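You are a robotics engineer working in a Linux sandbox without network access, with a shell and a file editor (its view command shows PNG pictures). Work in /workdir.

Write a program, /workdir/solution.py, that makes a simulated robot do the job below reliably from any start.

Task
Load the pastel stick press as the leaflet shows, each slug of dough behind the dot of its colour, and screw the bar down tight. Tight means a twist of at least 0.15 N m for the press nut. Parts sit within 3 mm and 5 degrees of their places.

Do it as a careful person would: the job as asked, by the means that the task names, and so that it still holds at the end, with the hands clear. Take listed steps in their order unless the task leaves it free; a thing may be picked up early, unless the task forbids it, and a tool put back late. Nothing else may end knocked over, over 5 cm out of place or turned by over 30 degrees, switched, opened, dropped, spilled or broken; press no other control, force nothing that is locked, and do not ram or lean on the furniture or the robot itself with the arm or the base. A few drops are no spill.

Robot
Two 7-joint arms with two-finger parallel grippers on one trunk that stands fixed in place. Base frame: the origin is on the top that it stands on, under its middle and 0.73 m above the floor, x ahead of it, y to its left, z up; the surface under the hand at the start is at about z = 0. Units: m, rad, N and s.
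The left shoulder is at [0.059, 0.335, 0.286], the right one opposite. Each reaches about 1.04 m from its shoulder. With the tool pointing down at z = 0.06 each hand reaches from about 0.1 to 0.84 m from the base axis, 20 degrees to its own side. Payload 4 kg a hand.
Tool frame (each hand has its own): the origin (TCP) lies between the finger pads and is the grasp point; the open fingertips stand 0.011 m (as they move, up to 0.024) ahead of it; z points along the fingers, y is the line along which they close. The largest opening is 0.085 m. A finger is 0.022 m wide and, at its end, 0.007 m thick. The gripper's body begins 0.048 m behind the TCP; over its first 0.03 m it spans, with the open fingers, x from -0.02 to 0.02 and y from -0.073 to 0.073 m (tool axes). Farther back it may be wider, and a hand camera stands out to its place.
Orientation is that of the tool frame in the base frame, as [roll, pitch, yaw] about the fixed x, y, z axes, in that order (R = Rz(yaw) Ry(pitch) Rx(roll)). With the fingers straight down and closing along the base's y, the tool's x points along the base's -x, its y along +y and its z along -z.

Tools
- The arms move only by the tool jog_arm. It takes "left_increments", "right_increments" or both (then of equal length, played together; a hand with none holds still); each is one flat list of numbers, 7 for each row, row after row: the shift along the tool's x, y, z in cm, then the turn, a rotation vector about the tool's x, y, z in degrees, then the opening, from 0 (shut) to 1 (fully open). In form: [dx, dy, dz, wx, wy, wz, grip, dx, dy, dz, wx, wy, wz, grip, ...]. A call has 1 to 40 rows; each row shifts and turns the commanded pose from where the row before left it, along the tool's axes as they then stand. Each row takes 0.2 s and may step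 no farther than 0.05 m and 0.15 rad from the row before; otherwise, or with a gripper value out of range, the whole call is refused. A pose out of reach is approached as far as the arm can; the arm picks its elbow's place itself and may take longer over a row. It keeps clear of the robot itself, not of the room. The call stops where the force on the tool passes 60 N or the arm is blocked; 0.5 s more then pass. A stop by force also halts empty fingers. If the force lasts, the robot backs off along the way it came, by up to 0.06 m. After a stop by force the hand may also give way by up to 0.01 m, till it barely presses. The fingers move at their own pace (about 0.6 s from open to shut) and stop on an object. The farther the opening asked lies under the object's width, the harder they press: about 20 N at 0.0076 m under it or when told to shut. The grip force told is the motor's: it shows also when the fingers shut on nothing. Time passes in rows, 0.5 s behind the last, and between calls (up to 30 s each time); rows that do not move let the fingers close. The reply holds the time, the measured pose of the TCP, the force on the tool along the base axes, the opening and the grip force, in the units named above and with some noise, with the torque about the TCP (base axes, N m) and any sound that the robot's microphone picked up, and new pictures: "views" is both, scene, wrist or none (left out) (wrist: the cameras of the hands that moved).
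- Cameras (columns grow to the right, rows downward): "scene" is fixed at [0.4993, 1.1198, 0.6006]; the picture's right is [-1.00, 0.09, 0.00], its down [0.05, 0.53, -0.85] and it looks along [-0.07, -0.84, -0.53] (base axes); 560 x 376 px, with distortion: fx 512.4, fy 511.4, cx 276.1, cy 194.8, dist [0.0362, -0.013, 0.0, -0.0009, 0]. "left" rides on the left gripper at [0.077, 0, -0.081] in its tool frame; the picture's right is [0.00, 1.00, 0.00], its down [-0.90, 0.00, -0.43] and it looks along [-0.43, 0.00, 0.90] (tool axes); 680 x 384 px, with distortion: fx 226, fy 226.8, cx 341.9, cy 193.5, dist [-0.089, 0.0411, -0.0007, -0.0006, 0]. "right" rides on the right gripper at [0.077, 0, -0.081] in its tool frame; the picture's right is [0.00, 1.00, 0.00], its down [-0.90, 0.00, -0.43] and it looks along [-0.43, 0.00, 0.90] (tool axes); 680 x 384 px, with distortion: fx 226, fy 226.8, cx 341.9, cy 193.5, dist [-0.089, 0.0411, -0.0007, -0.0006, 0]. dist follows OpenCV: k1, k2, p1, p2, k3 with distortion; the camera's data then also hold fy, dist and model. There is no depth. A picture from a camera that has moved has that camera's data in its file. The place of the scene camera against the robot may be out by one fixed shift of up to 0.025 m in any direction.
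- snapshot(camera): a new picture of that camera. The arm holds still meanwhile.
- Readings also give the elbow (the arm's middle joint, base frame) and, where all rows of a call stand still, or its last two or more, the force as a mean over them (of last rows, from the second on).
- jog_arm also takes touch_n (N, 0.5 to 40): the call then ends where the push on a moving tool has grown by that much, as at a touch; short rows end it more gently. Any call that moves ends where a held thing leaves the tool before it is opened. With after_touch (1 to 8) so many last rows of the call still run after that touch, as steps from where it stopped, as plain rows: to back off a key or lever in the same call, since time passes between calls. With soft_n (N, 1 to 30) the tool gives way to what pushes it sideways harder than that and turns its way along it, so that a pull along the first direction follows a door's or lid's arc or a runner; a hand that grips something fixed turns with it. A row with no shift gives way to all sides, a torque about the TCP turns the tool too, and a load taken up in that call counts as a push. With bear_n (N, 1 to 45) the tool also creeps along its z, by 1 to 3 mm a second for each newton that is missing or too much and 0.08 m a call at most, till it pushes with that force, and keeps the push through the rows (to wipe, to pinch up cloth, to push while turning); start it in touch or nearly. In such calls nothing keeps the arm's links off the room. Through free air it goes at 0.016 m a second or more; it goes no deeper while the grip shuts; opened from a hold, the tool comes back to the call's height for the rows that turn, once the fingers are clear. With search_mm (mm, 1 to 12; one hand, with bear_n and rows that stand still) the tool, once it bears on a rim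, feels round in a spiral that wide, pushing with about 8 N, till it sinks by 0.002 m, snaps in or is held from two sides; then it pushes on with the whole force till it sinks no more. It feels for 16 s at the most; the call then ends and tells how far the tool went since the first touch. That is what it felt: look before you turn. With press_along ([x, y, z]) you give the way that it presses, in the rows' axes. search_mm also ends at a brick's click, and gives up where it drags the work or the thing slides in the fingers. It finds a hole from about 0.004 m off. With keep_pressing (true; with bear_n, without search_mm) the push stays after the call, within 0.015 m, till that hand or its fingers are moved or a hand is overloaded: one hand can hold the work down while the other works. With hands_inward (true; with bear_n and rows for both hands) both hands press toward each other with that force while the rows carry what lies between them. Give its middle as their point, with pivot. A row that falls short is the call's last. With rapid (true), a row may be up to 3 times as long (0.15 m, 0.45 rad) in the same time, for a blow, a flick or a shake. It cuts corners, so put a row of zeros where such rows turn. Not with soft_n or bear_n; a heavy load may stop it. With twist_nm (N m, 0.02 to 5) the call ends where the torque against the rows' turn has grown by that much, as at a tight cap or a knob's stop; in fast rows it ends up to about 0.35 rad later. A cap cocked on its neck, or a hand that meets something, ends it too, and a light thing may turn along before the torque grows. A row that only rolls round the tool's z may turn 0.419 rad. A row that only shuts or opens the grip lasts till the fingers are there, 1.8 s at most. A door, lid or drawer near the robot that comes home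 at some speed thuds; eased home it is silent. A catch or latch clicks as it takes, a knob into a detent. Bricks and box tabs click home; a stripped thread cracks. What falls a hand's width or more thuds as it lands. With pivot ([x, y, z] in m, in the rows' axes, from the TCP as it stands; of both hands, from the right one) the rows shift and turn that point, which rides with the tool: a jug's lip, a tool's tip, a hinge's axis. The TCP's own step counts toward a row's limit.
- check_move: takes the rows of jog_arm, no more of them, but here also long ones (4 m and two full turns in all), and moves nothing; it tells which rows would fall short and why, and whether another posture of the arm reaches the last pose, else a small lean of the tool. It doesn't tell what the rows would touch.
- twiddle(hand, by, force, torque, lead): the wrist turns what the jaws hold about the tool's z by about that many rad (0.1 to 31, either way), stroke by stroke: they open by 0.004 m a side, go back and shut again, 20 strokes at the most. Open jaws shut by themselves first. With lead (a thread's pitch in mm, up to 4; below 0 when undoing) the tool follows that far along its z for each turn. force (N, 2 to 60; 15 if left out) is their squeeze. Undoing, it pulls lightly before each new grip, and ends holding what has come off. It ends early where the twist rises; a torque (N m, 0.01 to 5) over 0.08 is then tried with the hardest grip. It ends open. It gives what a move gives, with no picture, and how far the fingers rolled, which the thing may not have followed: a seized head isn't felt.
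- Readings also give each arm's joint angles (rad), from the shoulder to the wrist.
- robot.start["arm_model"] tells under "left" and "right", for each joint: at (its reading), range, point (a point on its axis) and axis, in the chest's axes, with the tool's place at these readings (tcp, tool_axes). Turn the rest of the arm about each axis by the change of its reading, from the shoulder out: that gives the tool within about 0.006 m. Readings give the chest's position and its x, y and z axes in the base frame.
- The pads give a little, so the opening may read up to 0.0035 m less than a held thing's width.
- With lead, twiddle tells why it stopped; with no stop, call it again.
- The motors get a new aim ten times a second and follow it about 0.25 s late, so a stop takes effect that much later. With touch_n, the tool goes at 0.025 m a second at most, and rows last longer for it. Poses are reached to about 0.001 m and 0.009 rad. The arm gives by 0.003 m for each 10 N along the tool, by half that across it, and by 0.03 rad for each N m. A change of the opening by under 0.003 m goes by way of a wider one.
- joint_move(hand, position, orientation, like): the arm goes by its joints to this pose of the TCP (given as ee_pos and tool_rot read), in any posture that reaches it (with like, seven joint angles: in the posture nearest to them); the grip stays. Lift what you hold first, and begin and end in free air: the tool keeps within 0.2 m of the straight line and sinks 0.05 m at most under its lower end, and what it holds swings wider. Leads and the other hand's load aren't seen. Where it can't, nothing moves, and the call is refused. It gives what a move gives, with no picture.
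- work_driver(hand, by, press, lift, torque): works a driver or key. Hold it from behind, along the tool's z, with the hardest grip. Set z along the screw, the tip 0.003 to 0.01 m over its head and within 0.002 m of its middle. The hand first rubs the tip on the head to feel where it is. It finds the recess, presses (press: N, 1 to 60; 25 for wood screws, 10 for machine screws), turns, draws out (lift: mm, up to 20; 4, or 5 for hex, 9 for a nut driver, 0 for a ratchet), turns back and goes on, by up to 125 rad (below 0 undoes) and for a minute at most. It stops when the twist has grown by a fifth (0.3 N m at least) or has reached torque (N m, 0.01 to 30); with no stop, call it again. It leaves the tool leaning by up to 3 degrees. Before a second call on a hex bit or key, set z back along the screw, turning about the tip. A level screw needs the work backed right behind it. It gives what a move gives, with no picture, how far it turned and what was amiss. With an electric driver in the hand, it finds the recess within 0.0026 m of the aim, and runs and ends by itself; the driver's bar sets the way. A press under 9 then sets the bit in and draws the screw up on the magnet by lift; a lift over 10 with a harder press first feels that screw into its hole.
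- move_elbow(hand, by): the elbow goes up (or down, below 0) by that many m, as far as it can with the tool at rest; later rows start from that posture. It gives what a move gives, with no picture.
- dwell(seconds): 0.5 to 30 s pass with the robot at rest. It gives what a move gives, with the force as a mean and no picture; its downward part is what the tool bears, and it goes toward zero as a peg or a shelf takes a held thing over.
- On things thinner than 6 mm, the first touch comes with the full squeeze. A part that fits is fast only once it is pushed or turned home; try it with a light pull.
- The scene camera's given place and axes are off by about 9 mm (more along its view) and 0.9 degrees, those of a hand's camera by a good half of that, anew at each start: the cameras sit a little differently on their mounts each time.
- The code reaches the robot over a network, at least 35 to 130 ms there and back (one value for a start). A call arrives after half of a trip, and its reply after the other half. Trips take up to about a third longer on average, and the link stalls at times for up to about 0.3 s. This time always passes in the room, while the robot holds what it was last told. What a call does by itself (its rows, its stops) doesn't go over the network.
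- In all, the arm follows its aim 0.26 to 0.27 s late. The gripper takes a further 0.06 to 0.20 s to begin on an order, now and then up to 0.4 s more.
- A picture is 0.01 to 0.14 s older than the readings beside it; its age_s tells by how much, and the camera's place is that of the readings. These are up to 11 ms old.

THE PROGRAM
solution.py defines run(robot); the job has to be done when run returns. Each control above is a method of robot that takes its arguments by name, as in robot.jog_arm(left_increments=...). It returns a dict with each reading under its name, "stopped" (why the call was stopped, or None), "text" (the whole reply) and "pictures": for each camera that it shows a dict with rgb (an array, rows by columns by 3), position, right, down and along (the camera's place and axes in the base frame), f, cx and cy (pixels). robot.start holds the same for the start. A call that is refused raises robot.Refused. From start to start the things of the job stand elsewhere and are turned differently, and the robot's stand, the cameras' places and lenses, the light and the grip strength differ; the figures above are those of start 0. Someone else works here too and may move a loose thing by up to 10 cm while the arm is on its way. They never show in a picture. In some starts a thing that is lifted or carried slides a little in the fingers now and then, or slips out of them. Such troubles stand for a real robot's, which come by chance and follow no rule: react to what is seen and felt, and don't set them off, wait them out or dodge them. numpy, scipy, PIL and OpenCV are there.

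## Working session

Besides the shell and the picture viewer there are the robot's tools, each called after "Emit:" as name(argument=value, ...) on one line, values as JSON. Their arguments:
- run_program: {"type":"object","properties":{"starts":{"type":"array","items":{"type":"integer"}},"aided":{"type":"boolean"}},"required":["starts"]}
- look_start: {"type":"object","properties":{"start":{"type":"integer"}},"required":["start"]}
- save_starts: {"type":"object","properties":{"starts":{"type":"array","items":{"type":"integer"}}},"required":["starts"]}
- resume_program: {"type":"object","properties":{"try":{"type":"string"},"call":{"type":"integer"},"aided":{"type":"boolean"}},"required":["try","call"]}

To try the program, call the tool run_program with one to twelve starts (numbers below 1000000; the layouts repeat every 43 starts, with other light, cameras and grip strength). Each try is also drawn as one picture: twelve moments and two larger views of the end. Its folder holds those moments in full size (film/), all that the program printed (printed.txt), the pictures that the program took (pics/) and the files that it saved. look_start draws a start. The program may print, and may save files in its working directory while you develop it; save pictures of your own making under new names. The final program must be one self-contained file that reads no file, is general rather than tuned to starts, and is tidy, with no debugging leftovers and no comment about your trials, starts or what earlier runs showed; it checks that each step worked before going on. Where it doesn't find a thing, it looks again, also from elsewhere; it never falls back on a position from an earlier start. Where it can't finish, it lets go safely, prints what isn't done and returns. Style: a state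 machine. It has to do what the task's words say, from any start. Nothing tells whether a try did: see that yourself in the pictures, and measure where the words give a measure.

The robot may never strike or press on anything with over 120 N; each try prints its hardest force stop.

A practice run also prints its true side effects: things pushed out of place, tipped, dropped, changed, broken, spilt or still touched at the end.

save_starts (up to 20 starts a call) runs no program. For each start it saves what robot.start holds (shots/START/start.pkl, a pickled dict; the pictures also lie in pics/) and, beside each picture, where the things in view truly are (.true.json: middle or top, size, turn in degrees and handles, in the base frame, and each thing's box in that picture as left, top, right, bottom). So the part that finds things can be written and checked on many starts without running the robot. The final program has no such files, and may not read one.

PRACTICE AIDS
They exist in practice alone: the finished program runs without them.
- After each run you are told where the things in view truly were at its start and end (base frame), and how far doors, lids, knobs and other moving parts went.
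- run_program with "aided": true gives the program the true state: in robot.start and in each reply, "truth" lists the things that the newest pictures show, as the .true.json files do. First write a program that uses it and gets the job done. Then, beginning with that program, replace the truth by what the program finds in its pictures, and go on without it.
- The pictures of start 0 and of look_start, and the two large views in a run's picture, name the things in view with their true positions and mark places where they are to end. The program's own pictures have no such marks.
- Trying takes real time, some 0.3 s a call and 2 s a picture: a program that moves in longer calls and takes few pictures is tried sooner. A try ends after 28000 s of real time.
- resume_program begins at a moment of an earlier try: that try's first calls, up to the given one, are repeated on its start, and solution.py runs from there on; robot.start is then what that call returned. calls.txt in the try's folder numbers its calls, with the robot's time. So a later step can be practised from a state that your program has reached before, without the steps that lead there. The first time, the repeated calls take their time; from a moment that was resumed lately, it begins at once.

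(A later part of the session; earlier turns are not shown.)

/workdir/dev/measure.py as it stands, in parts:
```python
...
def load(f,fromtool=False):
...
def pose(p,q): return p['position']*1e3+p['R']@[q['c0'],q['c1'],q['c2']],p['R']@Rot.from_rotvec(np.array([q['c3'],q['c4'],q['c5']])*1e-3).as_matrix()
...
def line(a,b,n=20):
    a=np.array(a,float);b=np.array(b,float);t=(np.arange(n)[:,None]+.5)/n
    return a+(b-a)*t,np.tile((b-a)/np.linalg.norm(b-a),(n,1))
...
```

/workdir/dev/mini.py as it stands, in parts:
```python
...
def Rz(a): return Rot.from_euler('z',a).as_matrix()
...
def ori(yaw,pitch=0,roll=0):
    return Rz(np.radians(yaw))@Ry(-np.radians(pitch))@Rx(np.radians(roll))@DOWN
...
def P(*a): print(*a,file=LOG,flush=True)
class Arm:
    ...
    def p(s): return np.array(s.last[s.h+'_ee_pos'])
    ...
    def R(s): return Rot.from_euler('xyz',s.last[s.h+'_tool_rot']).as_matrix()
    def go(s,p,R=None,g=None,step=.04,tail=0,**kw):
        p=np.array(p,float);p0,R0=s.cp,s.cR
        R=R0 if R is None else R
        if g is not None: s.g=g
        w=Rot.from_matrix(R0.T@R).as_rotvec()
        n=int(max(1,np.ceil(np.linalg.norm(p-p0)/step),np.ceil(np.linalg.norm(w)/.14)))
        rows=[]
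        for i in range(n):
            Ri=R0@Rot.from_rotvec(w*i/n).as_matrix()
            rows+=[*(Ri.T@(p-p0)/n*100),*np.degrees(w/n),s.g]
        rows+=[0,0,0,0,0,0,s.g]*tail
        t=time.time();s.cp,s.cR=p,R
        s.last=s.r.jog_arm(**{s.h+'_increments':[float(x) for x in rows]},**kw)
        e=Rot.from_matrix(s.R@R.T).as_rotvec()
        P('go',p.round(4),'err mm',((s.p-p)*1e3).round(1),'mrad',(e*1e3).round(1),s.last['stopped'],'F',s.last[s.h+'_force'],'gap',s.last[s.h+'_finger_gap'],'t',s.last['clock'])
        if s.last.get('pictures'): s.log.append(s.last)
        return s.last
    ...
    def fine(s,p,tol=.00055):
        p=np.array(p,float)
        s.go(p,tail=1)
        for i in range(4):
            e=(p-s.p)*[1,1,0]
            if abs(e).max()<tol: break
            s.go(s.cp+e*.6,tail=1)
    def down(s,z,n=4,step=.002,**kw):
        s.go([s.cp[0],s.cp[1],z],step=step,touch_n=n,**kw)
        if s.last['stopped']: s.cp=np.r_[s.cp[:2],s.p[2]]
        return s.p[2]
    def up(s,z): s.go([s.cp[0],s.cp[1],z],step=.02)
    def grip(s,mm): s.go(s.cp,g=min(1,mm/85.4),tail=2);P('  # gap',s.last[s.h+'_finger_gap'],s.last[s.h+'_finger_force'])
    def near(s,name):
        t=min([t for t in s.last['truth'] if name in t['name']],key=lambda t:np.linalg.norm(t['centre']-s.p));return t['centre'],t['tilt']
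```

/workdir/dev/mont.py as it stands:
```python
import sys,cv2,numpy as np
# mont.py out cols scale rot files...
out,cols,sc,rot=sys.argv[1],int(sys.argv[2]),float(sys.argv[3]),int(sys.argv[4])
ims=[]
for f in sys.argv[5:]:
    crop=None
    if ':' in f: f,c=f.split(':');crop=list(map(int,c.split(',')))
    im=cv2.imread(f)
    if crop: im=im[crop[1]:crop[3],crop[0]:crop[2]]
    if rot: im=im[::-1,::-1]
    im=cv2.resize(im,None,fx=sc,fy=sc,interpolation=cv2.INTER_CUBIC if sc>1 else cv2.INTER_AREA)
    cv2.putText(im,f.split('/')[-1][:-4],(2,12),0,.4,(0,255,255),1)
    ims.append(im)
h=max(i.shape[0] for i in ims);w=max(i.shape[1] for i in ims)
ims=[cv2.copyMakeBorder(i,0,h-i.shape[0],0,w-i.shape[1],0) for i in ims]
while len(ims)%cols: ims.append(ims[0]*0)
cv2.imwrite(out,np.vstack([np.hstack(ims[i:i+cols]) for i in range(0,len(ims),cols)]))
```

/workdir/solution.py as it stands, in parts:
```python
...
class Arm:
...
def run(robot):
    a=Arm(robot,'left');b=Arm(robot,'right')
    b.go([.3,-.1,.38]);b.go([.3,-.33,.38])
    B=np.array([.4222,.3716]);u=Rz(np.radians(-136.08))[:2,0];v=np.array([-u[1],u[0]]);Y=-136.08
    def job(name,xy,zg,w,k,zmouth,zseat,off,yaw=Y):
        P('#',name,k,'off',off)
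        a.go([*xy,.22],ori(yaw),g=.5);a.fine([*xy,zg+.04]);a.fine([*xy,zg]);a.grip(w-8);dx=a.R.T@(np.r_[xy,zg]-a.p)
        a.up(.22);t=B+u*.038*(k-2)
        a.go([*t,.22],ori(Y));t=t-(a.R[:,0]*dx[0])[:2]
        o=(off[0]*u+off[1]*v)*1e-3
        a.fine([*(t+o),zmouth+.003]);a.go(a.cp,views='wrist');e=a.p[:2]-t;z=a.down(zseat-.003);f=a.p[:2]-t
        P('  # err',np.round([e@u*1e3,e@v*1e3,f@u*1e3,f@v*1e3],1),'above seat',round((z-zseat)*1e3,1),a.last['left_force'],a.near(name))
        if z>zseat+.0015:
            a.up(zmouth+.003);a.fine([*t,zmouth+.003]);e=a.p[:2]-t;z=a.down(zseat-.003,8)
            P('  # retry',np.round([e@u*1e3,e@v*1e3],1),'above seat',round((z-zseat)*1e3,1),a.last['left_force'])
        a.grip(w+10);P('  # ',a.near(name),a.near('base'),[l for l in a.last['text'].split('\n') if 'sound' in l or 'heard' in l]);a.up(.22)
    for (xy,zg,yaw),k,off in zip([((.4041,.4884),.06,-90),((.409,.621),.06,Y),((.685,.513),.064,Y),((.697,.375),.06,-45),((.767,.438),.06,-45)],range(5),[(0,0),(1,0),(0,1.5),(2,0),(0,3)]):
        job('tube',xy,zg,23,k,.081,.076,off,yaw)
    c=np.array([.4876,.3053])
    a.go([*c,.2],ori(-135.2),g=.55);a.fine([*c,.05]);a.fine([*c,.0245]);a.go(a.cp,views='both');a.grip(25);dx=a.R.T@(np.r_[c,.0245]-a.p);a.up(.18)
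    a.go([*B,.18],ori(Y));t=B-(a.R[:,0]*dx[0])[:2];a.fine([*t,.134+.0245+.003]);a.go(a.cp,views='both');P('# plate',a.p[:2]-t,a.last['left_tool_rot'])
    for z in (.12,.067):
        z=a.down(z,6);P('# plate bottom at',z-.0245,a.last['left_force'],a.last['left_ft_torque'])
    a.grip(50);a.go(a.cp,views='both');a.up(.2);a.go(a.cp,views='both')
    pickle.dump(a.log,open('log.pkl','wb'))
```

```bash
cd /workdir; R=$(ls -d runs/* | tail -1); ls -la $R; tail -12 $R/log.txt; cat $R/printed.txt | tail; free -m
```

```text
total 36
drwxr-xr-x 4 agent agent 4096 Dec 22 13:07 .
drwxr-xr-x 6 agent agent 4096 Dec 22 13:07 ..
drwxr-xr-x 2 agent agent 4096 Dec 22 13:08 .link
-rw-r--r-- 1 agent agent 8272 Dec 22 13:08 log.txt
drwxr-xr-x 2 agent agent 4096 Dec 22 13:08 pics
-rw-r--r-- 1 agent agent    0 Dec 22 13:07 printed.txt
-rw-r--r-- 1 agent agent 4523 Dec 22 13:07 solution.py
go [0.697 0.375 0.22 ] err mm [ 0.5 -1.2 -2.6] mrad [2.4 3.3 3.8] None F [0.2, 0.4, 0.7] gap 0.0424 t 80.5
go [0.697 0.375 0.1  ] err mm [ 0.2 -0.4 -2.3] mrad [ 1.   1.8 -0.2] None F [-1.0, 0.0, -0.4] gap 0.0424 t 81.9
go [0.697 0.375 0.06 ] err mm [ 0.6 -0.5 -1.5] mrad [-0.4  0.4 -0.2] None F [0.3, -0.3, -0.3] gap 0.0424 t 83.1
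go [0.6966 0.3753 0.06  ] err mm [ 1.  -0.7 -1.3] mrad [-0.4  0.4 -0.2] None F [0.6, 0.3, -0.4] gap 0.0424 t 84.1
go [0.6963 0.3755 0.06  ] err mm [ 0.1 -0.5 -1.5] mrad [-0.4  0.4 -0.2] None F [0.3, 0.5, -0.4] gap 0.0424 t 85.1
go [0.6966 0.3755 0.06  ] err mm [-0.1 -0.5 -1.5] mrad [-0.4  0.4 -0.2] None F [0.3, 0.5, 0.1] gap 0.0424 t 86.1
go [0.6966 0.3755 0.06  ] err mm [-0.1 -0.5 -1.6] mrad [-0.4  0.4 -0.2] None F [-0.5, -0.8, -0.4] gap 0.0211 t 88.2
  # gap 0.0211 12.2
go [0.6966 0.3755 0.22  ] err mm [ 0.6 -1.2 -2.6] mrad [ 1.   1.8 -0.2] None F [0.7, -0.8, -0.8] gap 0.0211 t 90.4
go [0.3948 0.3452 0.22  ] err mm [ 0.2  0.4 -2.2] mrad [2.6 2.5 3.5] None F [1.0, 0.2, -1.2] gap 0.0211 t 93.5
go [0.3936 0.3441 0.084 ] err mm [ 0.4  0.8 -1.6] mrad [ 2.5 -0.3  1.5] None F [0.6, -0.1, 0.2] gap 0.0211 t 95.1
go [0.3934 0.3436 0.084 ] err mm [ 0.3  1.2 -2. ] mrad [1.1 1.1 1.5] None F [-0.1, -0.4, -0.4] gap 0.0211 t 96.1
               total        used        free      shared  buff/cache   available
Mem:            3984         267        3756          13         168        3717
Swap:              0           0           0
```

Emit:
run_program(starts=[0], aided=true)

```text
start 0: the program ran to its end; ended at 178 s after 118 calls; force stops 1, the hardest at 60 N; side effects: none; picture: runs/008_start0/film.png
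truly, at the start (base frame, m): press base middle [0.422, 0.372, 0.067], turned -136.0 degrees; mould tube middle [0.685, 0.513, 0.034], turned -135.0 degrees; pastel dough slug middle [0.619, 0.556, 0.024], turned -136.0 degrees; rammer middle [0.338, 0.074, 0.022], turned -54.0 degrees; mould tube middle [0.404, 0.488, 0.03], turned 78.0 degrees; pastel dough slug middle [0.531, 0.535, 0.024], turned -136.0 degrees; rammer middle [0.275, 0.24, 0.022], turned 114.0 degrees; mould tube middle [0.409, 0.621, 0.03], turned -60.0 degrees; pastel dough slug middle [0.568, 0.571, 0.024], turned -136.0 degrees; rammer middle [0.219, 0.26, 0.022], turned -26.0 degrees; mould tube middle [0.697, 0.375, 0.03], turned -26.0 degrees; pastel dough slug middle [0.606, 0.607, 0.024], turned -136.0 degrees; rammer middle [0.232, 0.086, 0.022], turned 25.0 degrees; mould tube middle [0.767, 0.438, 0.03], turned 122.0 degrees; pastel dough slug middle [0.582, 0.52, 0.024], turned -136.0 degrees; rammer middle [0.343, 0.446, 0.022], turned -26.0 degrees
truly, at the end (base frame, m): press base middle [0.433, 0.36, 0.067], turned -129.0 degrees; mould tube middle [0.412, 0.396, 0.026], turned -151.0 degrees; pastel dough slug middle [0.619, 0.556, 0.024], turned -136.0 degrees; rammer middle [0.338, 0.074, 0.022], turned -54.0 degrees; mould tube middle [0.48, 0.419, 0.046], turned 39.0 degrees; pastel dough slug middle [0.531, 0.535, 0.024], turned -136.0 degrees; rammer middle [0.275, 0.24, 0.022], turned 114.0 degrees; mould tube middle [0.456, 0.39, 0.046], turned -54.0 degrees; pastel dough slug middle [0.568, 0.571, 0.024], turned -136.0 degrees; rammer middle [0.219, 0.26, 0.022], turned -26.0 degrees; mould tube middle [0.409, 0.331, 0.046], turned -109.0 degrees; pastel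 dough slug middle [0.606, 0.607, 0.024], turned -136.0 degrees; rammer middle [0.232, 0.086, 0.022], turned 25.0 degrees; mould tube middle [0.364, 0.317, 0.046], turned 18.0 degrees; pastel dough slug middle [0.582, 0.52, 0.024], turned -136.0 degrees; rammer middle [0.343, 0.446, 0.022], turned -26.0 degrees
```

```bash
cd /workdir; R=$(ls -d runs/* | tail -1); grep '#' $R/log.txt; ls $R/pics/*.png | tr '\n' ' '
```

```text
# tube 0 off (0, 0)
  # gap 0.0218 15.7
  # err [-0.7  0.1  0.1  0.2] above seat 0.3 [-0.4, 0.3, 0.6] ([0.477, 0.424, 0.046], 0)
  # gap 0.0334 0.1
  #  ([0.477, 0.424, 0.046], 0) ([0.422, 0.372, 0.067], 0) []
# tube 1 off (1, 0)
  # gap 0.0219 15.7
  # err [ 0.7 -1.   0.4  0.1] above seat 0.0 [-0.8, 0.0, 0.5] ([0.45, 0.398, 0.046], 0)
  # gap 0.033 0.1
  #  ([0.449, 0.398, 0.046], 0) ([0.422, 0.372, 0.067], 0) []
# tube 2 off (0, 1.5)
  # gap 0.0224 19.4
  # err [-0.6  1.  -0.2  0.7] above seat 1.3 [-0.4, 0.0, -0.2] ([0.423, 0.371, 0.046], 0)
  # gap 0.0326 0.2
  #  ([0.423, 0.371, 0.046], 0) ([0.422, 0.372, 0.067], 0) []
# tube 3 off (2, 0)
  # gap 0.0212 13.3
  # err [2.3 0.2 1.4 0.5] above seat 0.5 [0.5, 0.7, 0.2] ([0.394, 0.344, 0.046], 1)
  # gap 0.0331 0.1
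  #  ([0.395, 0.345, 0.046], 0) ([0.422, 0.372, 0.067], 0) []
# tube 4 off (0, 3)
  # gap 0.0219 15.3
  # err [1.8 0.3 1.8 0. ] above seat -35.7 [-1.1, 0.6, 0.7] ([0.365, 0.316, 0.046], 1)
  # gap 0.0331 0.0
  #  ([0.364, 0.317, 0.046], 0) ([0.433, 0.36, 0.067], 0) []
  # gap 0.0273 1.8
# plate [-7.37942270e-04  7.43082401e-05] [-3.135, -0.002, 0.698]
# plate bottom at 0.09440000000000001 [-0.4, 0.7, 0.2] [0.01, 0.02, 0.05]
# plate bottom at 0.041100000000000005 [0.1, -0.2, -0.5] [-0.03, -0.01, 0.03]
  # gap 0.0497 0.0
runs/008_start0/pics/000_left.png runs/008_start0/pics/000_right.png runs/008_start0/pics/000_scene.png runs/008_start0/pics/019_left.png runs/008_start0/pics/038_left.png runs/008_start0/pics/058_left.png runs/008_start0/pics/081_left.png runs/008_start0/pics/109_left.png runs/008_start0/pics/126_left.png runs/008_start0/pics/126_scene.png runs/008_start0/pics/136_left.png runs/008_start0/pics/136_scene.png runs/008_start0/pics/141_left.png runs/008_start0/pics/141_scene.png runs/008_start0/pics/143_left.png runs/008_start0/pics/143_scene.png 
```

```bash
cd /workdir; R=$(ls -d runs/* | tail -1); grep -A32 'tube 4' $R/log.txt | cut -c1-230; python3 dev/mont.py tmp/a.png 3 1 0 $R/pics/{019,038,081,109,126}_left.png $R/pics/126_scene.png
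```

```text
# tube 4 off (0, 3)
go [0.767 0.438 0.22 ] err mm [-20.5  -3.7   0.6] mrad [  2.4  -2.6 -71.2] None F [0.7, -0.5, 0.8] gap 0.0428 t 105.8
go [0.767 0.438 0.1  ] err mm [-18.7  -3.6  -2.2] mrad [  2.4  -2.6 -71.2] None F [-0.6, -0.2, 0.9] gap 0.0428 t 107.7
go [0.7782 0.4402 0.1   ] err mm [-18.3  -3.8  -0.7] mrad [  1.   -4.  -71.2] None F [0.6, 0.7, 0.9] gap 0.0428 t 108.7
go [0.7825 0.4411 0.1   ] err mm [-18.8  -5.1  -1.1] mrad [  1.   -4.  -71.2] None F [0.3, -0.2, -0.2] gap 0.0428 t 109.7
go [0.7845 0.4423 0.1   ] err mm [-18.4  -5.6  -1.1] mrad [  1.   -4.  -71.2] None F [0.2, -0.4, 0.3] gap 0.0428 t 110.7
go [0.785  0.4431 0.1   ] err mm [-17.9  -5.5  -1.2] mrad [  1.   -4.  -71.2] None F [-0.1, 0.0, -0.1] gap 0.0428 t 111.7
go [0.767 0.438 0.06 ] err mm [-18.8  -4.8  -1.4] mrad [  2.3  -5.5 -71.2] None F [-0.7, -0.3, 1.2] gap 0.0428 t 112.9
go [0.7783 0.4409 0.06  ] err mm [-18.4  -5.1  -1.9] mrad [  2.4  -2.6 -71.2] None F [0.2, 0.8, 0.0] gap 0.0428 t 113.9
go [0.7825 0.4422 0.06  ] err mm [-18.7  -4.8  -2.4] mrad [  1.   -4.  -71.2] None F [-0.3, 0.1, 0.6] gap 0.0428 t 114.9
go [0.7845 0.4426 0.06  ] err mm [-17.8  -5.7  -1.1] mrad [  2.3  -5.5 -71.2] None F [0.4, 1.3, -0.1] gap 0.0428 t 115.9
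go [0.7846 0.4432 0.06  ] err mm [-18.2  -5.2  -1.3] mrad [  1.   -4.  -71.2] None F [-0.6, 0.5, -0.3] gap 0.0428 t 116.9
go [0.7846 0.4432 0.06  ] err mm [-18.2  -5.2  -1.4] mrad [  1.   -4.  -71.2] None F [-0.3, 0.0, 0.5] gap 0.0219 t 118.5
  # gap 0.0219 15.3
go [0.7846 0.4432 0.22  ] err mm [-20.3  -4.8 -51. ] mrad [  6.4  -9.8 -71.2] None F [-0.3, 0.6, 0.3] gap 0.0219 t 120.9
go [0.3675 0.3189 0.22  ] err mm [-28.4  25.1 -58.3] mrad [ -0.4 -12.4 -72.6] None F [1.0, -0.7, 0.1] gap 0.0219 t 124.8
go [0.3698 0.317  0.084 ] err mm [-26.6  25.5 -44. ] mrad [ -4.5 -10.8 -66.6] stopped in row 5 (left hand): the force on the tool passed its limit at 60 N (the readings are from after the stop); the commanded pose is now the measu
go [0.3858 0.3017 0.084 ] err mm [-31.   26.7 -43.3] mrad [  3.   -2.7 -63.5] None F [-6.7, 8.1, 2.2] gap 0.0207 t 127.4
go [0.3949 0.2948 0.084 ] err mm [-33.8  27.5 -43.1] mrad [  2.7   2.4 -59.5] None F [-9.7, 10.1, 4.8] gap 0.0207 t 128.4
go [0.4001 0.2916 0.084 ] err mm [-33.5  26.2 -43.7] mrad [  6.8   0.8 -64.5] None F [-9.7, 9.4, 4.5] gap 0.0207 t 129.4
go [0.402  0.2911 0.084 ] err mm [-35.4  26.6 -43.6] mrad [  7.7   4.3 -64.5] None F [-12.6, 10.0, 5.4] gap 0.0207 t 130.4
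go [0.402  0.2911 0.084 ] err mm [-35.3  26.6 -43.6] mrad [  7.7   4.3 -64.5] None F [-12.6, 10.5, 6.7] gap 0.0207 t 131.2
go [0.402  0.2911 0.073 ] err mm [-35.5  26.8 -32.7] mrad [  6.2   2.9 -64.5] stopped in row 2 (left hand): the force on the tool changed by as much as was asked; the commanded pose now lies on the row's line, as far along as the 
  # err [1.8 0.3 1.8 0. ] above seat -35.7 [-1.1, 0.6, 0.7] ([0.365, 0.316, 0.046], 1)
go [0.402  0.2911 0.0403] err mm [-36.1  27.8  -0.7] mrad [  7.9   7.1 -63.5] None F [-1.5, 3.4, -1.8] gap 0.0331 t 133.8
  # gap 0.0331 0.0
  #  ([0.364, 0.317, 0.046], 0) ([0.433, 0.36, 0.067], 0) []
go [0.402  0.2911 0.22  ] err mm [-35.1  25.3   0.9] mrad [  6.1   0.1 -65.5] None F [0.3, 0.1, 0.2] gap 0.0323 t 136.2
go [0.4876 0.3053 0.2   ] err mm [-33.4  20.4   0.2] mrad [  6.3   5.9 -65.9] None F [0.2, -0.1, -0.7] gap 0.0463 t 137.5
go [0.4876 0.3053 0.05  ] err mm [-32.8  19.8  -0.3] mrad [  6.2   3.  -67.9] None F [-0.2, 1.0, 0.2] gap 0.0463 t 139.1
go [0.5073 0.2934 0.05  ] err mm [-34.2  18.8   0.2] mrad [  7.7   4.4 -67.9] None F [0.0, 0.2, -0.1] gap 0.0463 t 140.3
go [0.516  0.2893 0.05  ] err mm [-36.1  19.1   0.4] mrad [  6.2   3.  -67.9] None F [0.1, -1.2, -0.7] gap 0.0463 t 141.3
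go [0.5206 0.2874 0.05  ] err mm [-35.4  18.3   0.4] mrad [  6.2   3.  -67.9] None F [-0.3, 0.3, 0.8] gap 0.0463 t 142.3
```

View /workdir/tmp/a.png

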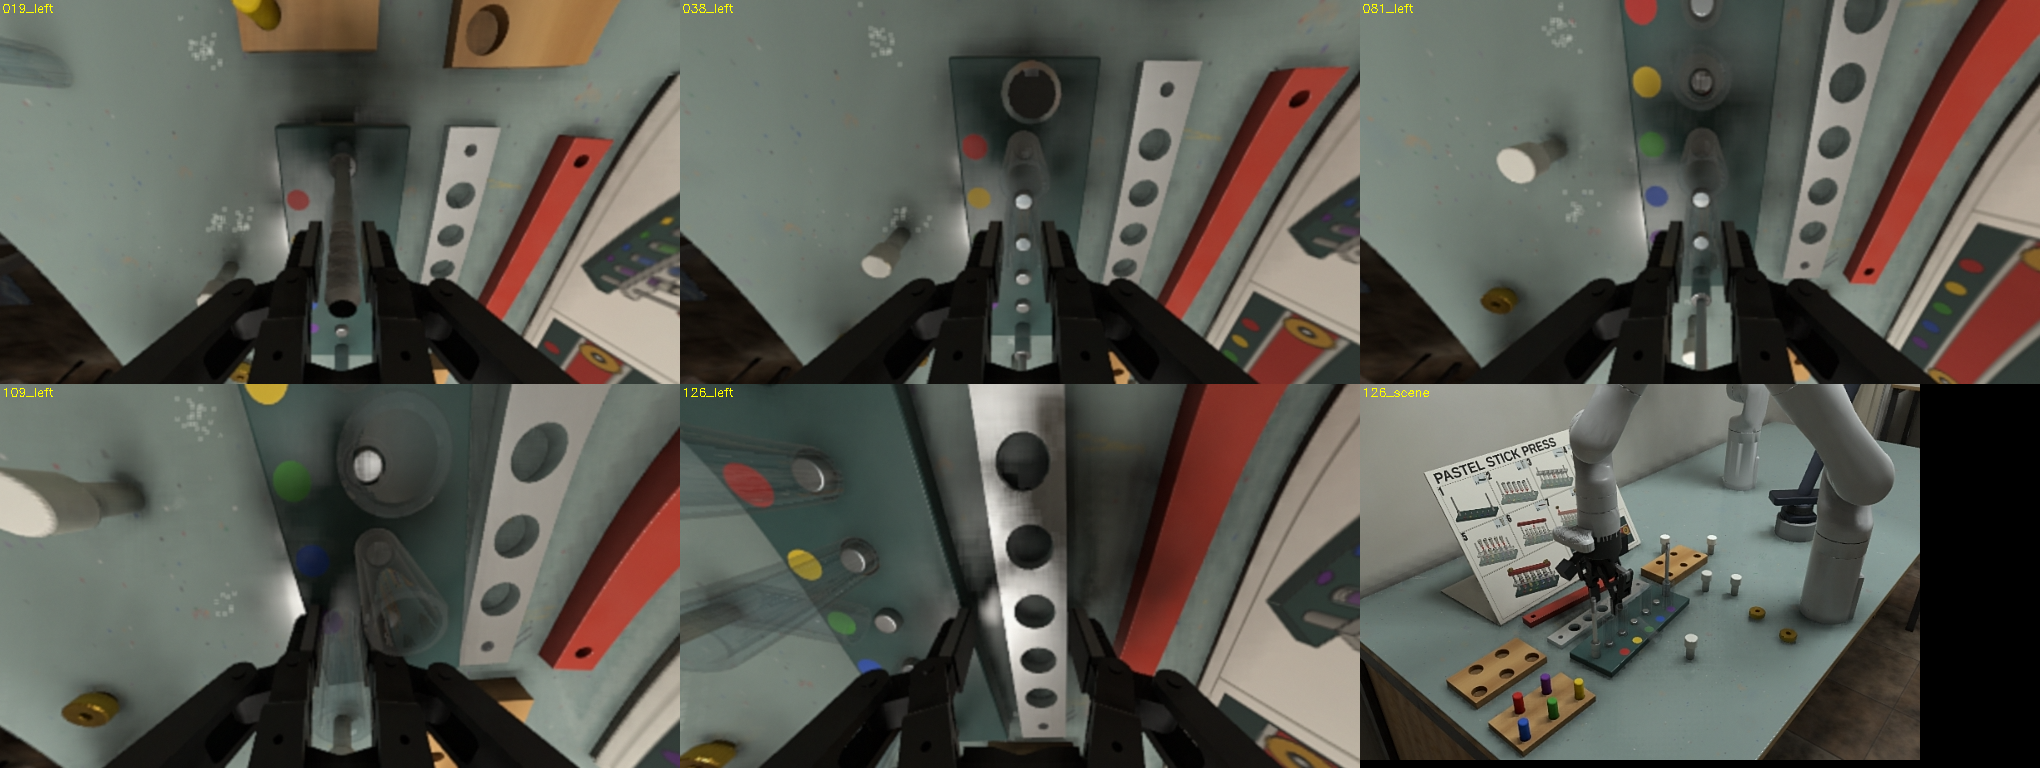

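```bash
cd /workdir
python3 - <<'E'
s=open('dev/mini.py').read()
s=s.replace("        if s.last.get('pictures')","        if any('out of reach' in k for k in s.last) or np.linalg.norm(s.p-p)>.006: s.cp,s.cR=s.p,s.R;P('# resync',[l for l in s.last['text'].split('\\n') if 'reach' in l])\n        if s.last.get('pictures')")
s=s.replace("        s.go([s.cp[0],s.cp[1],z],step=step,touch_n=n,**kw)\n        if s.last['stopped']: s.cp=np.r_[s.cp[:2],s.p[2]]","        c,R=s.cp,s.cR\n        s.go([s.cp[0],s.cp[1],z],step=step,touch_n=n,**kw)\n        if s.last['stopped']: s.cp=np.r_[c[:2],s.p[2]];s.cR=R")
open('dev/mini.py','w').write(s)
r=open('solution.py').read();r=r[r.index('def run'):]
r=r.replace('.22]','.18]').replace('up(.22)','up(.18)').replace("a.up(.18);t=B","a.up(.13 if xy[0]>.75 else .21);a.go([.6,.45,.21] if xy[0]>.75 else a.cp);t=B").replace("a.go([*t,.18],ori(Y))","a.go([*t,.21],ori(Y))").replace("a.go([*xy,.18]","a.go([*xy,.13 if xy[0]>.75 else .2]").replace("(2,0),(0,3)]","(0,0),(0,3)]")
r=r.replace("    pickle.dump","""    for xy,k,off in zip([(.619,.556),(.5305,.5353),(.568,.571),(.606,.607),(.582,.52)],range(5),[(0,0),(1,0),(0,1.5),(2,0),(0,3)]):
        job('slug',xy,.052,15,k,.124,.106,off)
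    pickle.dump""").replace("a.down(zseat-.003);f","a.down(zseat-.003*(name!='slug'));f")
open('solution.py','w').write(s+r)
E
```

```text
(no output)
```

Emit:
run_program(starts=[0], aided=true)

```text
start 0: the program ran to its end; ended at 303 s after 208 calls; force stops 0; side effects: none; picture: runs/009_start0/film.png
truly, at the start (base frame, m): press base middle [0.422, 0.372, 0.067], turned -136.0 degrees; mould tube middle [0.685, 0.513, 0.034], turned -135.0 degrees; pastel dough slug middle [0.619, 0.556, 0.024], turned -136.0 degrees; rammer middle [0.338, 0.074, 0.022], turned -54.0 degrees; mould tube middle [0.404, 0.488, 0.03], turned 78.0 degrees; pastel dough slug middle [0.531, 0.535, 0.024], turned -136.0 degrees; rammer middle [0.275, 0.24, 0.022], turned 114.0 degrees; mould tube middle [0.409, 0.621, 0.03], turned -60.0 degrees; pastel dough slug middle [0.568, 0.571, 0.024], turned -136.0 degrees; rammer middle [0.219, 0.26, 0.022], turned -26.0 degrees; mould tube middle [0.697, 0.375, 0.03], turned -26.0 degrees; pastel dough slug middle [0.606, 0.607, 0.024], turned -136.0 degrees; rammer middle [0.232, 0.086, 0.022], turned 25.0 degrees; mould tube middle [0.767, 0.438, 0.03], turned 122.0 degrees; pastel dough slug middle [0.582, 0.52, 0.024], turned -136.0 degrees; rammer middle [0.343, 0.446, 0.022], turned -26.0 degrees
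truly, at the end (base frame, m): press base middle [0.422, 0.372, 0.067], turned -136.0 degrees; mould tube middle [0.422, 0.372, 0.046], turned -135.0 degrees; pastel dough slug middle [0.477, 0.425, 0.042], turned -136.0 degrees; rammer middle [0.338, 0.074, 0.022], turned -54.0 degrees; mould tube middle [0.477, 0.424, 0.046], turned 31.0 degrees; pastel dough slug middle [0.451, 0.398, 0.042], turned -126.0 degrees; rammer middle [0.275, 0.24, 0.022], turned 114.0 degrees; mould tube middle [0.45, 0.398, 0.046], turned -62.0 degrees; pastel dough slug middle [0.422, 0.373, 0.042], turned -146.0 degrees; rammer middle [0.219, 0.26, 0.022], turned -26.0 degrees; mould tube middle [0.395, 0.345, 0.046], turned -116.0 degrees; pastel dough slug middle [0.395, 0.345, 0.042], turned -137.0 degrees; rammer middle [0.232, 0.086, 0.022], turned 25.0 degrees; mould tube middle [0.367, 0.319, 0.046], turned 31.0 degrees; pastel dough slug middle [0.368, 0.319, 0.042], turned -129.0 degrees; rammer middle [0.343, 0.446, 0.022], turned -26.0 degrees
```

```bash
cd /workdir; R=$(ls -d runs/* | tail -1); grep '#' $R/log.txt | grep -v '# gap' | tail -n +9; ls $R/pics/ | grep png| tr '\n' ' '
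```

```text
  # err [-0.1  1.6 -1.4  1.3] above seat 4.3 [-0.8, 0.1, 1.0] ([0.423, 0.371, 0.05], 0)
  # retry [0.1 0.1] above seat 0.5 [0.8, 0.2, 5.6]
  #  ([0.422, 0.371, 0.046], 0) ([0.422, 0.372, 0.067], 0) []
# tube 3 off (0, 0)
  # err [-0.3  0.6 -0.1  0.1] above seat 1.3 [1.0, 0.1, 0.1] ([0.395, 0.345, 0.046], 0)
  #  ([0.395, 0.345, 0.046], 0) ([0.422, 0.372, 0.067], 0) []
# tube 4 off (0, 3)
  # err [-0.3  3.3 -0.7  1.9] above seat 2.8 [-0.9, 0.6, -0.2] ([0.369, 0.317, 0.051], 0)
  # retry [-0.4 -0. ] above seat -2.2 [-0.1, 0.8, 0.6]
  #  ([0.367, 0.319, 0.046], 0) ([0.422, 0.372, 0.067], 0) []
# plate [-7.87696899e-08  9.30829887e-05] [3.142, -0.003, 0.768]
# plate bottom at 0.09409999999999999 [0.0, 0.2, -2.6] [-0.02, -0.02, 0.03]
# plate bottom at 0.0467 [-0.6, 0.1, -1.6] [-0.02, -0.05, -0.01]
# slug 0 off (0, 0)
  # err [-0.6  0.6 -0.8  0.3] above seat 1.0 [-0.3, -0.5, 0.8] ([0.478, 0.425, 0.08], 0)
  #  ([0.477, 0.425, 0.042], 0) ([0.422, 0.372, 0.067], 0) []
# slug 1 off (1, 0)
  # err [ 1.1  0.1  1.7 -1.2] above seat 0.6 [0.6, 0.0, -0.1] ([0.448, 0.398, 0.078], 1)
  #  ([0.451, 0.398, 0.042], 0) ([0.422, 0.372, 0.067], 0) []
# slug 2 off (0, 1.5)
  # err [0.  2.  0.  1.8] above seat 1.3 [0.7, 0.0, 0.7] ([0.424, 0.371, 0.078], 0)
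  #  ([0.422, 0.373, 0.042], 0) ([0.422, 0.372, 0.067], 0) []
# slug 3 off (2, 0)
  # err [ 1.8 -0.   1.1 -1. ] above seat 1.4 [0.9, 0.1, -0.1] ([0.393, 0.345, 0.077], 1)
  #  ([0.395, 0.345, 0.042], 0) ([0.422, 0.372, 0.067], 0) []
# slug 4 off (0, 3)
  # err [-0.   3.7 -1.2  2.1] above seat 2.5 [0.0, -0.6, 0.1] ([0.369, 0.318, 0.078], 1)
  # retry [0.2 0.4] above seat -0.5 [-0.4, 1.0, -0.4]
  #  ([0.368, 0.319, 0.042], 0) ([0.422, 0.372, 0.067], 0) []
000_left.png 000_right.png 000_scene.png 017_left.png 042_left.png 060_left.png 087_left.png 107_left.png 129_left.png 129_scene.png 135_left.png 135_scene.png 140_left.png 140_scene.png 142_left.png 142_scene.png 162_left.png 182_left.png 199_left.png 217_left.png 234_left.png 
```

```bash
cd /workdir
cat > dev/truth.py <<'E'
import json,glob,numpy as np
def truth(i):
    th={}
    for f in glob.glob(f'/workdir/shots/{i%43}/pics/*.true.json'):
        for t in json.load(open(f))['things']: th[(t['name'],tuple(t['centre']))]=t
    return list(th.values())
E
cat > tmp/s3.py <<'E'
import sys;sys.path.insert(0,'dev')
from truth import *
import cv2
im=np.full((900,1800,3),255,np.uint8)
for i in range(43):
    T=truth(i);b=[t for t in T if 'base' in t['name']][0];s=np.sign(b['centre'][1]);S=np.array([.06,.33*s])
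    d=lambda n:sorted(round(float(np.linalg.norm(t['centre'][:2]-S)),2) for t in T if n in t['name'])
    u=np.array([np.cos(np.radians(b['yaw'])),np.sin(np.radians(b['yaw']))])
    P=np.array([t['centre'][:2] for t in T if 'tube' in t['name'] or 'ram' in t['name']]);D=np.linalg.norm(P[:,None]-P,axis=-1)+np.eye(10)
    print(i,'LR'[int(s<0)],'posts',[round(float(np.linalg.norm(b['centre'][:2]+k*.112*u-S)),2) for k in(-1,1)],'tube',d('tube')[::4],'ram',d('ram'),'slug',d('slug')[-1],'mind',D.min().round(3),sorted({t['centre'][2] for t in T if 'ram' in t['name']}))
    f=lambda p:(int(p[0]*850+(0 if s>0 else 900)),int(750-p[1]*850 if s>0 else 200-p[1]*850))
    for t in T:
        if 'base' in t['name']: cv2.line(im,f(t['centre'][:2]+u*.13),f(t['centre'][:2]-u*.13),(0,120,0),1)
        else: cv2.circle(im,f(t['centre']),3,{'m':(255,0,0),'r':(0,0,0),'p':(0,0,255)}[t['name'][0]],-1)
    for r in(.046,.235,.73): cv2.circle(im,f(S),int(r*850),(150,150,150),1)
    cv2.circle(im,f(S*[1,-1]),int(.73*850),(150,200,250),1);cv2.circle(im,f((0,0)),int(.06*850),(150,200,250),1)
cv2.imwrite('tmp/a.png',cv2.resize(im,None,fx=.8,fy=.8,interpolation=cv2.INTER_AREA))
E
python3 tmp/s3.py
```

```text
0 L posts [0.46, 0.28] tube [0.38, 0.72] ram [0.17, 0.23, 0.3, 0.31, 0.38] slug 0.61 mind 0.059 [0.022]
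1 L posts [0.24, 0.33] tube [0.4, 0.66] ram [0.14, 0.2, 0.23, 0.29, 0.41] slug 0.55 mind 0.047 [0.022]
2 R posts [0.68, 0.57] tube [0.6, 0.75] ram [0.31, 0.41, 0.42, 0.44, 0.53] slug 0.78 mind 0.045 [0.022]
3 R posts [0.62, 0.42] tube [0.65, 0.79] ram [0.12, 0.29, 0.49, 0.6, 0.62] slug 0.78 mind 0.057 [0.022]
4 L posts [0.47, 0.26] tube [0.34, 0.71] ram [0.22, 0.25, 0.31, 0.35, 0.36] slug 0.64 mind 0.047 [0.022]
5 R posts [0.72, 0.57] tube [0.48, 0.73] ram [0.15, 0.17, 0.26, 0.27, 0.53] slug 0.78 mind 0.056 [0.022]
6 R posts [0.6, 0.4] tube [0.56, 0.68] ram [0.29, 0.42, 0.43, 0.46, 0.58] slug 0.77 mind 0.051 [0.022]
7 L posts [0.58, 0.37] tube [0.41, 0.78] ram [0.16, 0.23, 0.34, 0.37, 0.47] slug 0.74 mind 0.063 [0.022]
8 L posts [0.49, 0.29] tube [0.44, 0.72] ram [0.2, 0.23, 0.28, 0.33, 0.36] slug 0.66 mind 0.044 [0.022]
9 L posts [0.52, 0.32] tube [0.34, 0.75] ram [0.2, 0.26, 0.35, 0.4, 0.44] slug 0.65 mind 0.059 [0.022]
10 R posts [0.52, 0.34] tube [0.47, 0.65] ram [0.1, 0.41, 0.42, 0.47, 0.53] slug 0.7 mind 0.042 [0.022]
11 L posts [0.27, 0.31] tube [0.51, 0.74] ram [0.16, 0.16, 0.19, 0.38, 0.45] slug 0.62 mind 0.042 [0.022]
12 L posts [0.51, 0.33] tube [0.39, 0.8] ram [0.23, 0.24, 0.3, 0.36, 0.37] slug 0.64 mind 0.04 [0.022]
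13 L posts [0.55, 0.35] tube [0.45, 0.78] ram [0.25, 0.26, 0.31, 0.47, 0.47] slug 0.69 mind 0.055 [0.022]
14 L posts [0.57, 0.36] tube [0.42, 0.74] ram [0.2, 0.21, 0.22, 0.32, 0.4] slug 0.73 mind 0.066 [0.022]
15 R posts [0.6, 0.4] tube [0.59, 0.83] ram [0.18, 0.27, 0.51, 0.54, 0.62] slug 0.78 mind 0.061 [0.022]
16 R posts [0.34, 0.54] tube [0.45, 0.55] ram [0.23, 0.26, 0.27, 0.35, 0.43] slug 0.6 mind 0.047 [0.022]
17 R posts [0.38, 0.52] tube [0.53, 0.67] ram [0.1, 0.29, 0.31, 0.32, 0.34] slug 0.64 mind 0.062 [0.022]
18 L posts [0.57, 0.37] tube [0.62, 0.82] ram [0.23, 0.27, 0.39, 0.41, 0.44] slug 0.73 mind 0.06 [0.022]
19 L posts [0.53, 0.33] tube [0.38, 0.74] ram [0.16, 0.24, 0.28, 0.28, 0.39] slug 0.67 mind 0.047 [0.022]
20 L posts [0.54, 0.34] tube [0.4, 0.66] ram [0.14, 0.26, 0.29, 0.41, 0.62] slug 0.7 mind 0.049 [0.022]
21 L posts [0.49, 0.29] tube [0.63, 0.72] ram [0.13, 0.19, 0.19, 0.37, 0.41] slug 0.64 mind 0.071 [0.022]
22 L posts [0.38, 0.44] tube [0.56, 0.75] ram [0.18, 0.25, 0.3, 0.42, 0.42] slug 0.65 mind 0.046 [0.022]
23 L posts [0.32, 0.25] tube [0.45, 0.7] ram [0.13, 0.18, 0.34, 0.36, 0.47] slug 0.64 mind 0.059 [0.022]
24 L posts [0.35, 0.15] tube [0.37, 0.75] ram [0.39, 0.41, 0.44, 0.46, 0.47] slug 0.67 mind 0.043 [0.022]
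25 L posts [0.41, 0.26] tube [0.28, 0.71] ram [0.14, 0.2, 0.28, 0.31, 0.37] slug 0.56 mind 0.045 [0.01, 0.022]
26 R posts [0.62, 0.49] tube [0.52, 0.69] ram [0.23, 0.26, 0.33, 0.38, 0.44] slug 0.73 mind 0.055 [0.022]
27 L posts [0.55, 0.36] tube [0.44, 0.79] ram [0.19, 0.25, 0.25, 0.33, 0.42] slug 0.71 mind 0.069 [0.022]
28 L posts [0.52, 0.31] tube [0.42, 0.72] ram [0.13, 0.18, 0.24, 0.37, 0.38] slug 0.67 mind 0.049 [0.022]
29 L posts [0.53, 0.33] tube [0.52, 0.77] ram [0.25, 0.25, 0.35, 0.4, 0.46] slug 0.69 mind 0.051 [0.022]
30 R posts [0.52, 0.34] tube [0.49, 0.65] ram [0.16, 0.36, 0.37, 0.42, 0.42] slug 0.69 mind 0.061 [0.022]
31 L posts [0.3, 0.31] tube [0.38, 0.68] ram [0.1, 0.17, 0.21, 0.34, 0.35] slug 0.6 mind 0.051 [0.022]
32 L posts [0.55, 0.36] tube [0.49, 0.77] ram [0.22, 0.24, 0.26, 0.31, 0.46] slug 0.71 mind 0.079 [0.022]
33 R posts [0.52, 0.34] tube [0.47, 0.61] ram [0.13, 0.22, 0.28, 0.31, 0.56] slug 0.69 mind 0.069 [0.022]
34 L posts [0.51, 0.46] tube [0.6, 0.82] ram [0.23, 0.28, 0.36, 0.48, 0.53] slug 0.76 mind 0.061 [0.022]
35 L posts [0.36, 0.34] tube [0.48, 0.75] ram [0.14, 0.17, 0.19, 0.24, 0.26] slug 0.64 mind 0.053 [0.022]
36 R posts [0.52, 0.66] tube [0.33, 0.68] ram [0.09, 0.16, 0.2, 0.29, 0.49] slug 0.69 mind 0.084 [0.022]
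37 L posts [0.44, 0.28] tube [0.37, 0.7] ram [0.21, 0.21, 0.3, 0.33, 0.46] slug 0.57 mind 0.095 [0.022]
38 R posts [0.52, 0.34] tube [0.56, 0.67] ram [0.16, 0.27, 0.42, 0.46, 0.54] slug 0.69 mind 0.075 [0.022]
39 R posts [0.52, 0.34] tube [0.53, 0.69] ram [0.09, 0.13, 0.28, 0.3, 0.55] slug 0.69 mind 0.058 [0.022]
40 L posts [0.47, 0.29] tube [0.45, 0.72] ram [0.11, 0.25, 0.35, 0.35, 0.46] slug 0.67 mind 0.058 [0.022]
41 L posts [0.25, 0.34] tube [0.45, 0.72] ram [0.19, 0.24, 0.34, 0.41, 0.51] slug 0.65 mind 0.061 [0.022]
42 R posts [0.52, 0.34] tube [0.5, 0.66] ram [0.18, 0.41, 0.46, 0.5, 0.55] slug 0.7 mind 0.061 [0.022]
```

View /workdir/tmp/a.png

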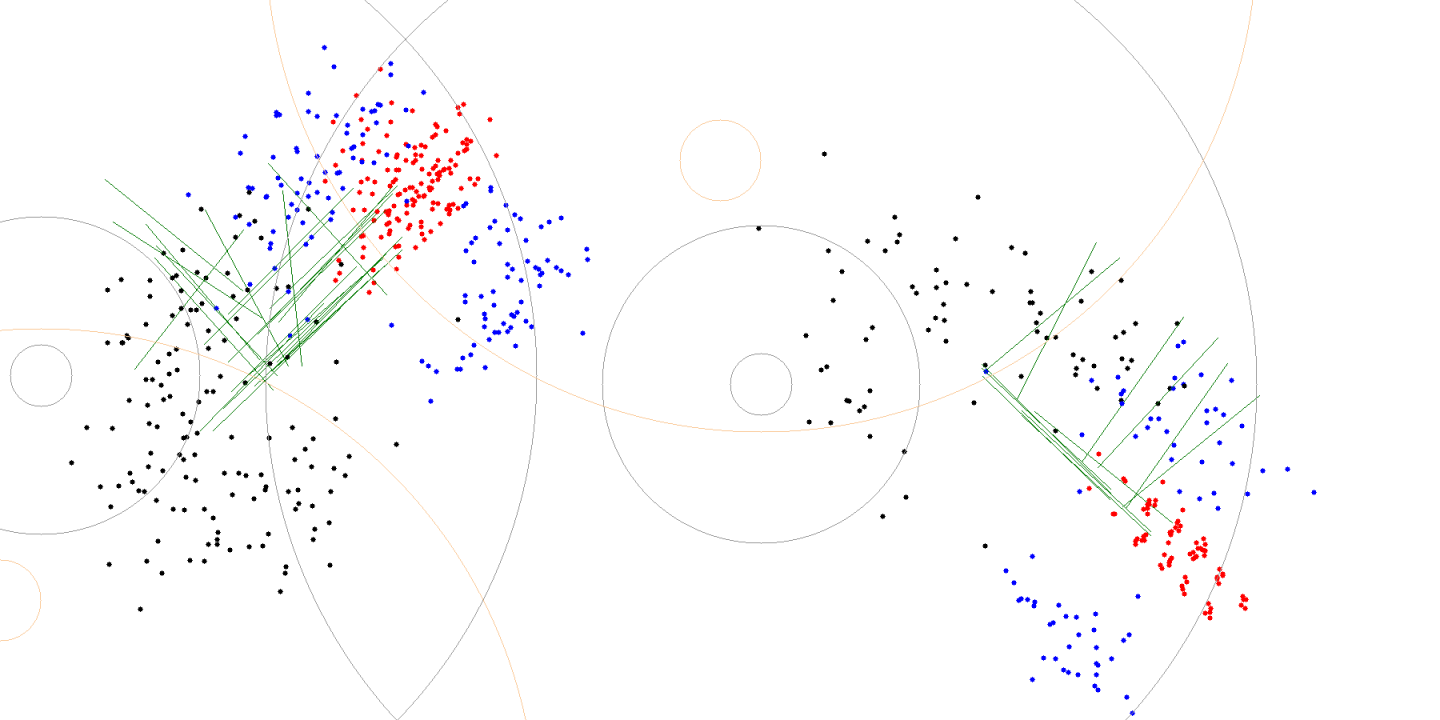

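```bash
cd /workdir
cat dev/mini.py > solution.py; cat >> solution.py <<'E'
def run(robot):
    a=Arm(robot,'left');b=Arm(robot,'right')
    B=np.array([.4222,.3716]);u=Rz(np.radians(-136.08))[:2,0];v=np.array([-u[1],u[0]]);Y=-136.08
    def job(name,xy,zg,w,k,zmouth,zseat,off,yaw=Y):
        P('#',name,k,'off',off)
        a.go([*xy,.21],ori(yaw),g=.5);a.fine([*xy,zg+.04]);a.fine([*xy,zg]);a.grip(w-8);a.go(a.cp,views='wrist');dx=a.R.T@(np.r_[xy,zg]-a.p)
        a.up(.21);t=B+u*.038*(k-2)
        a.go([*t,.21],ori(Y));t=t-(a.R[:,0]*dx[0])[:2]
        o=(off[0]*u+off[1]*v)*1e-3
        a.fine([*(t+o),zmouth+.003]);a.go(a.cp,views='wrist');e=a.p[:2]-t;z=a.down(zseat-.003);f=a.p[:2]-t
        P('  # err',np.round([e@u*1e3,e@v*1e3,f@u*1e3,f@v*1e3],1),'above seat',round((z-zseat)*1e3,1),a.last['left_force'],a.near(name))
        if z>zseat+.005:
            a.up(zmouth+.003);a.fine([*t,zmouth+.003]);e=a.p[:2]-t;z=a.down(zseat-.003,8)
            P('  # retry',np.round([e@u*1e3,e@v*1e3],1),'above seat',round((z-zseat)*1e3,1),a.last['left_force'])
        a.grip(w+10);P('  # ',a.near(name));a.up(.21)
    a.go([.4,.42,.22],ori(Y))
    job('rammer',(.343,.446),.05,22,0,.126,.112,(0,0))
    job('rammer',(.338,.074),.05,22,4,.126,.112,(1.5,0),-100)
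    job('rammer',(.232,.086),.05,22,2,.126,.112,(0,2.5),-140)
    c=np.array([.5327,.2498])
    a.go([*c,.21],ori(-140.3),g=.5);a.fine([*c,.05]);a.fine([*c,.026]);a.grip(10);a.go(a.cp,views='wrist');dx=a.R.T@(np.r_[c,.026]-a.p);a.up(.19)
    a.go([*B,.19],ori(Y));t=B-(a.R[:,0]*dx[0])[:2]
    for o in (3,2,1,0):
        a.fine([*(t+o*u*1e-3),.134+.026+.003]);a.go(a.cp,views='wrist',tail=3);P('# bar',(a.p[:2]-t)@u,(a.p[:2]-t)@v,a.last['left_tool_rot'],a.last['left_mean force'])
        z=a.down(.125,6);P('# bar bottom at',z-.026,a.last['left_force'],a.last['left_ft_torque'])
        if z<.14: break
        a.up(.165)
    a.grip(45);a.go(a.cp,views='both');a.up(.22);a.go(a.cp,views='both');a.go([.35,.65,.25],ori(-60))
    b.last=a.last;n=(.1957,.3379)
    b.go([.25,-.1,.3],ori(100));b.go([.22,.2,.15],ori(110));b.go([*n,.1],ori(120),g=.55,views='wrist');b.fine([*n,.05]);b.go(b.cp,views='wrist');b.fine([*n,.025]);b.grip(20);b.go(b.cp,views='wrist');b.up(.1)
    t=B+u*.112
    b.go([.27,.28,.18],ori(180));b.go([*t,.18],ori(230),views='both');b.fine([*t,.134+.025+.004]);b.go(b.cp,views='wrist');P('# nut err',b.p[:2]-t)
    z=b.down(.15,4,step=.001);P('# nut bottom',z-.025)
    pickle.dump(a.log+b.log,open('log.pkl','wb'))
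    for i in range(5):
        t0=time.time();r=robot.twiddle(hand='right',by=20,force=15,torque=.25,lead=2);b.last=r
        P('#',time.time()-t0,[l for l in r['text'].split('\n') if not l.startswith(('left','chest'))],r['stopped'])
        robot.snapshot(camera='right')
        if r['stopped']: break
E
```

```text
(no output)
```

Emit:
resume_program(try="009_start0", call=208, aided=true)

```text
start 0: the program crashed; ended at 447 s after 108 calls; force stops 0; side effects: none; picture: runs/010_start0/film.png
truly, at the start (base frame, m): press base middle [0.422, 0.372, 0.067], turned -136.0 degrees; mould tube middle [0.685, 0.513, 0.034], turned -135.0 degrees; pastel dough slug middle [0.619, 0.556, 0.024], turned -136.0 degrees; rammer middle [0.338, 0.074, 0.022], turned -54.0 degrees; mould tube middle [0.404, 0.488, 0.03], turned 78.0 degrees; pastel dough slug middle [0.531, 0.535, 0.024], turned -136.0 degrees; rammer middle [0.275, 0.24, 0.022], turned 114.0 degrees; mould tube middle [0.409, 0.621, 0.03], turned -60.0 degrees; pastel dough slug middle [0.568, 0.571, 0.024], turned -136.0 degrees; rammer middle [0.219, 0.26, 0.022], turned -26.0 degrees; mould tube middle [0.697, 0.375, 0.03], turned -26.0 degrees; pastel dough slug middle [0.606, 0.607, 0.024], turned -136.0 degrees; rammer middle [0.232, 0.086, 0.022], turned 25.0 degrees; mould tube middle [0.767, 0.438, 0.03], turned 122.0 degrees; pastel dough slug middle [0.582, 0.52, 0.024], turned -136.0 degrees; rammer middle [0.343, 0.446, 0.022], turned -26.0 degrees
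truly, at the end (base frame, m): press base middle [0.422, 0.372, 0.067], turned -136.0 degrees; mould tube middle [0.422, 0.372, 0.046], turned -137.0 degrees; pastel dough slug middle [0.477, 0.425, 0.042], turned -136.0 degrees; rammer middle [0.367, 0.318, 0.084], turned -90.0 degrees; mould tube middle [0.478, 0.424, 0.046], turned 31.0 degrees; pastel dough slug middle [0.451, 0.398, 0.042], turned -126.0 degrees; rammer middle [0.275, 0.24, 0.022], turned 114.0 degrees; mould tube middle [0.45, 0.398, 0.046], turned -62.0 degrees; pastel dough slug middle [0.422, 0.372, 0.042], turned -146.0 degrees; rammer middle [0.219, 0.26, 0.022], turned -26.0 degrees; mould tube middle [0.395, 0.345, 0.046], turned -116.0 degrees; pastel dough slug middle [0.395, 0.345, 0.042], turned -137.0 degrees; rammer middle [0.422, 0.372, 0.084], turned 29.0 degrees; mould tube middle [0.367, 0.319, 0.046], turned 29.0 degrees; pastel dough slug middle [0.368, 0.319, 0.042], turned -129.0 degrees; rammer middle [0.478, 0.424, 0.084], turned -27.0 degrees
Traceback (most recent call last):
  File "solution.py", line 89, in run
    z=b.down(.15,4,step=.001);P('# nut bottom',z-.025)
  File "solution.py", line 50, in down
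    s.go([s.cp[0],s.cp[1],z],step=step,touch_n=n,**kw)
    ~~~~^^^^^^^^^^^^^^^^^^^^^^^^^^^^^^^^^^^^^^^^^^^^^^
  File "solution.py", line 31, in go
    s.last=s.r.jog_arm(**{s.h+'_increments':[float(x) for x in rows]},**kw)
           ~~~~~~~~~~~^^^^^^^^^^^^^^^^^^^^^^^^^^^^^^^^^^^^^^^^^^^^^^^^^^^^^
Refused: increments must be a list of 7 to 280 entries
```

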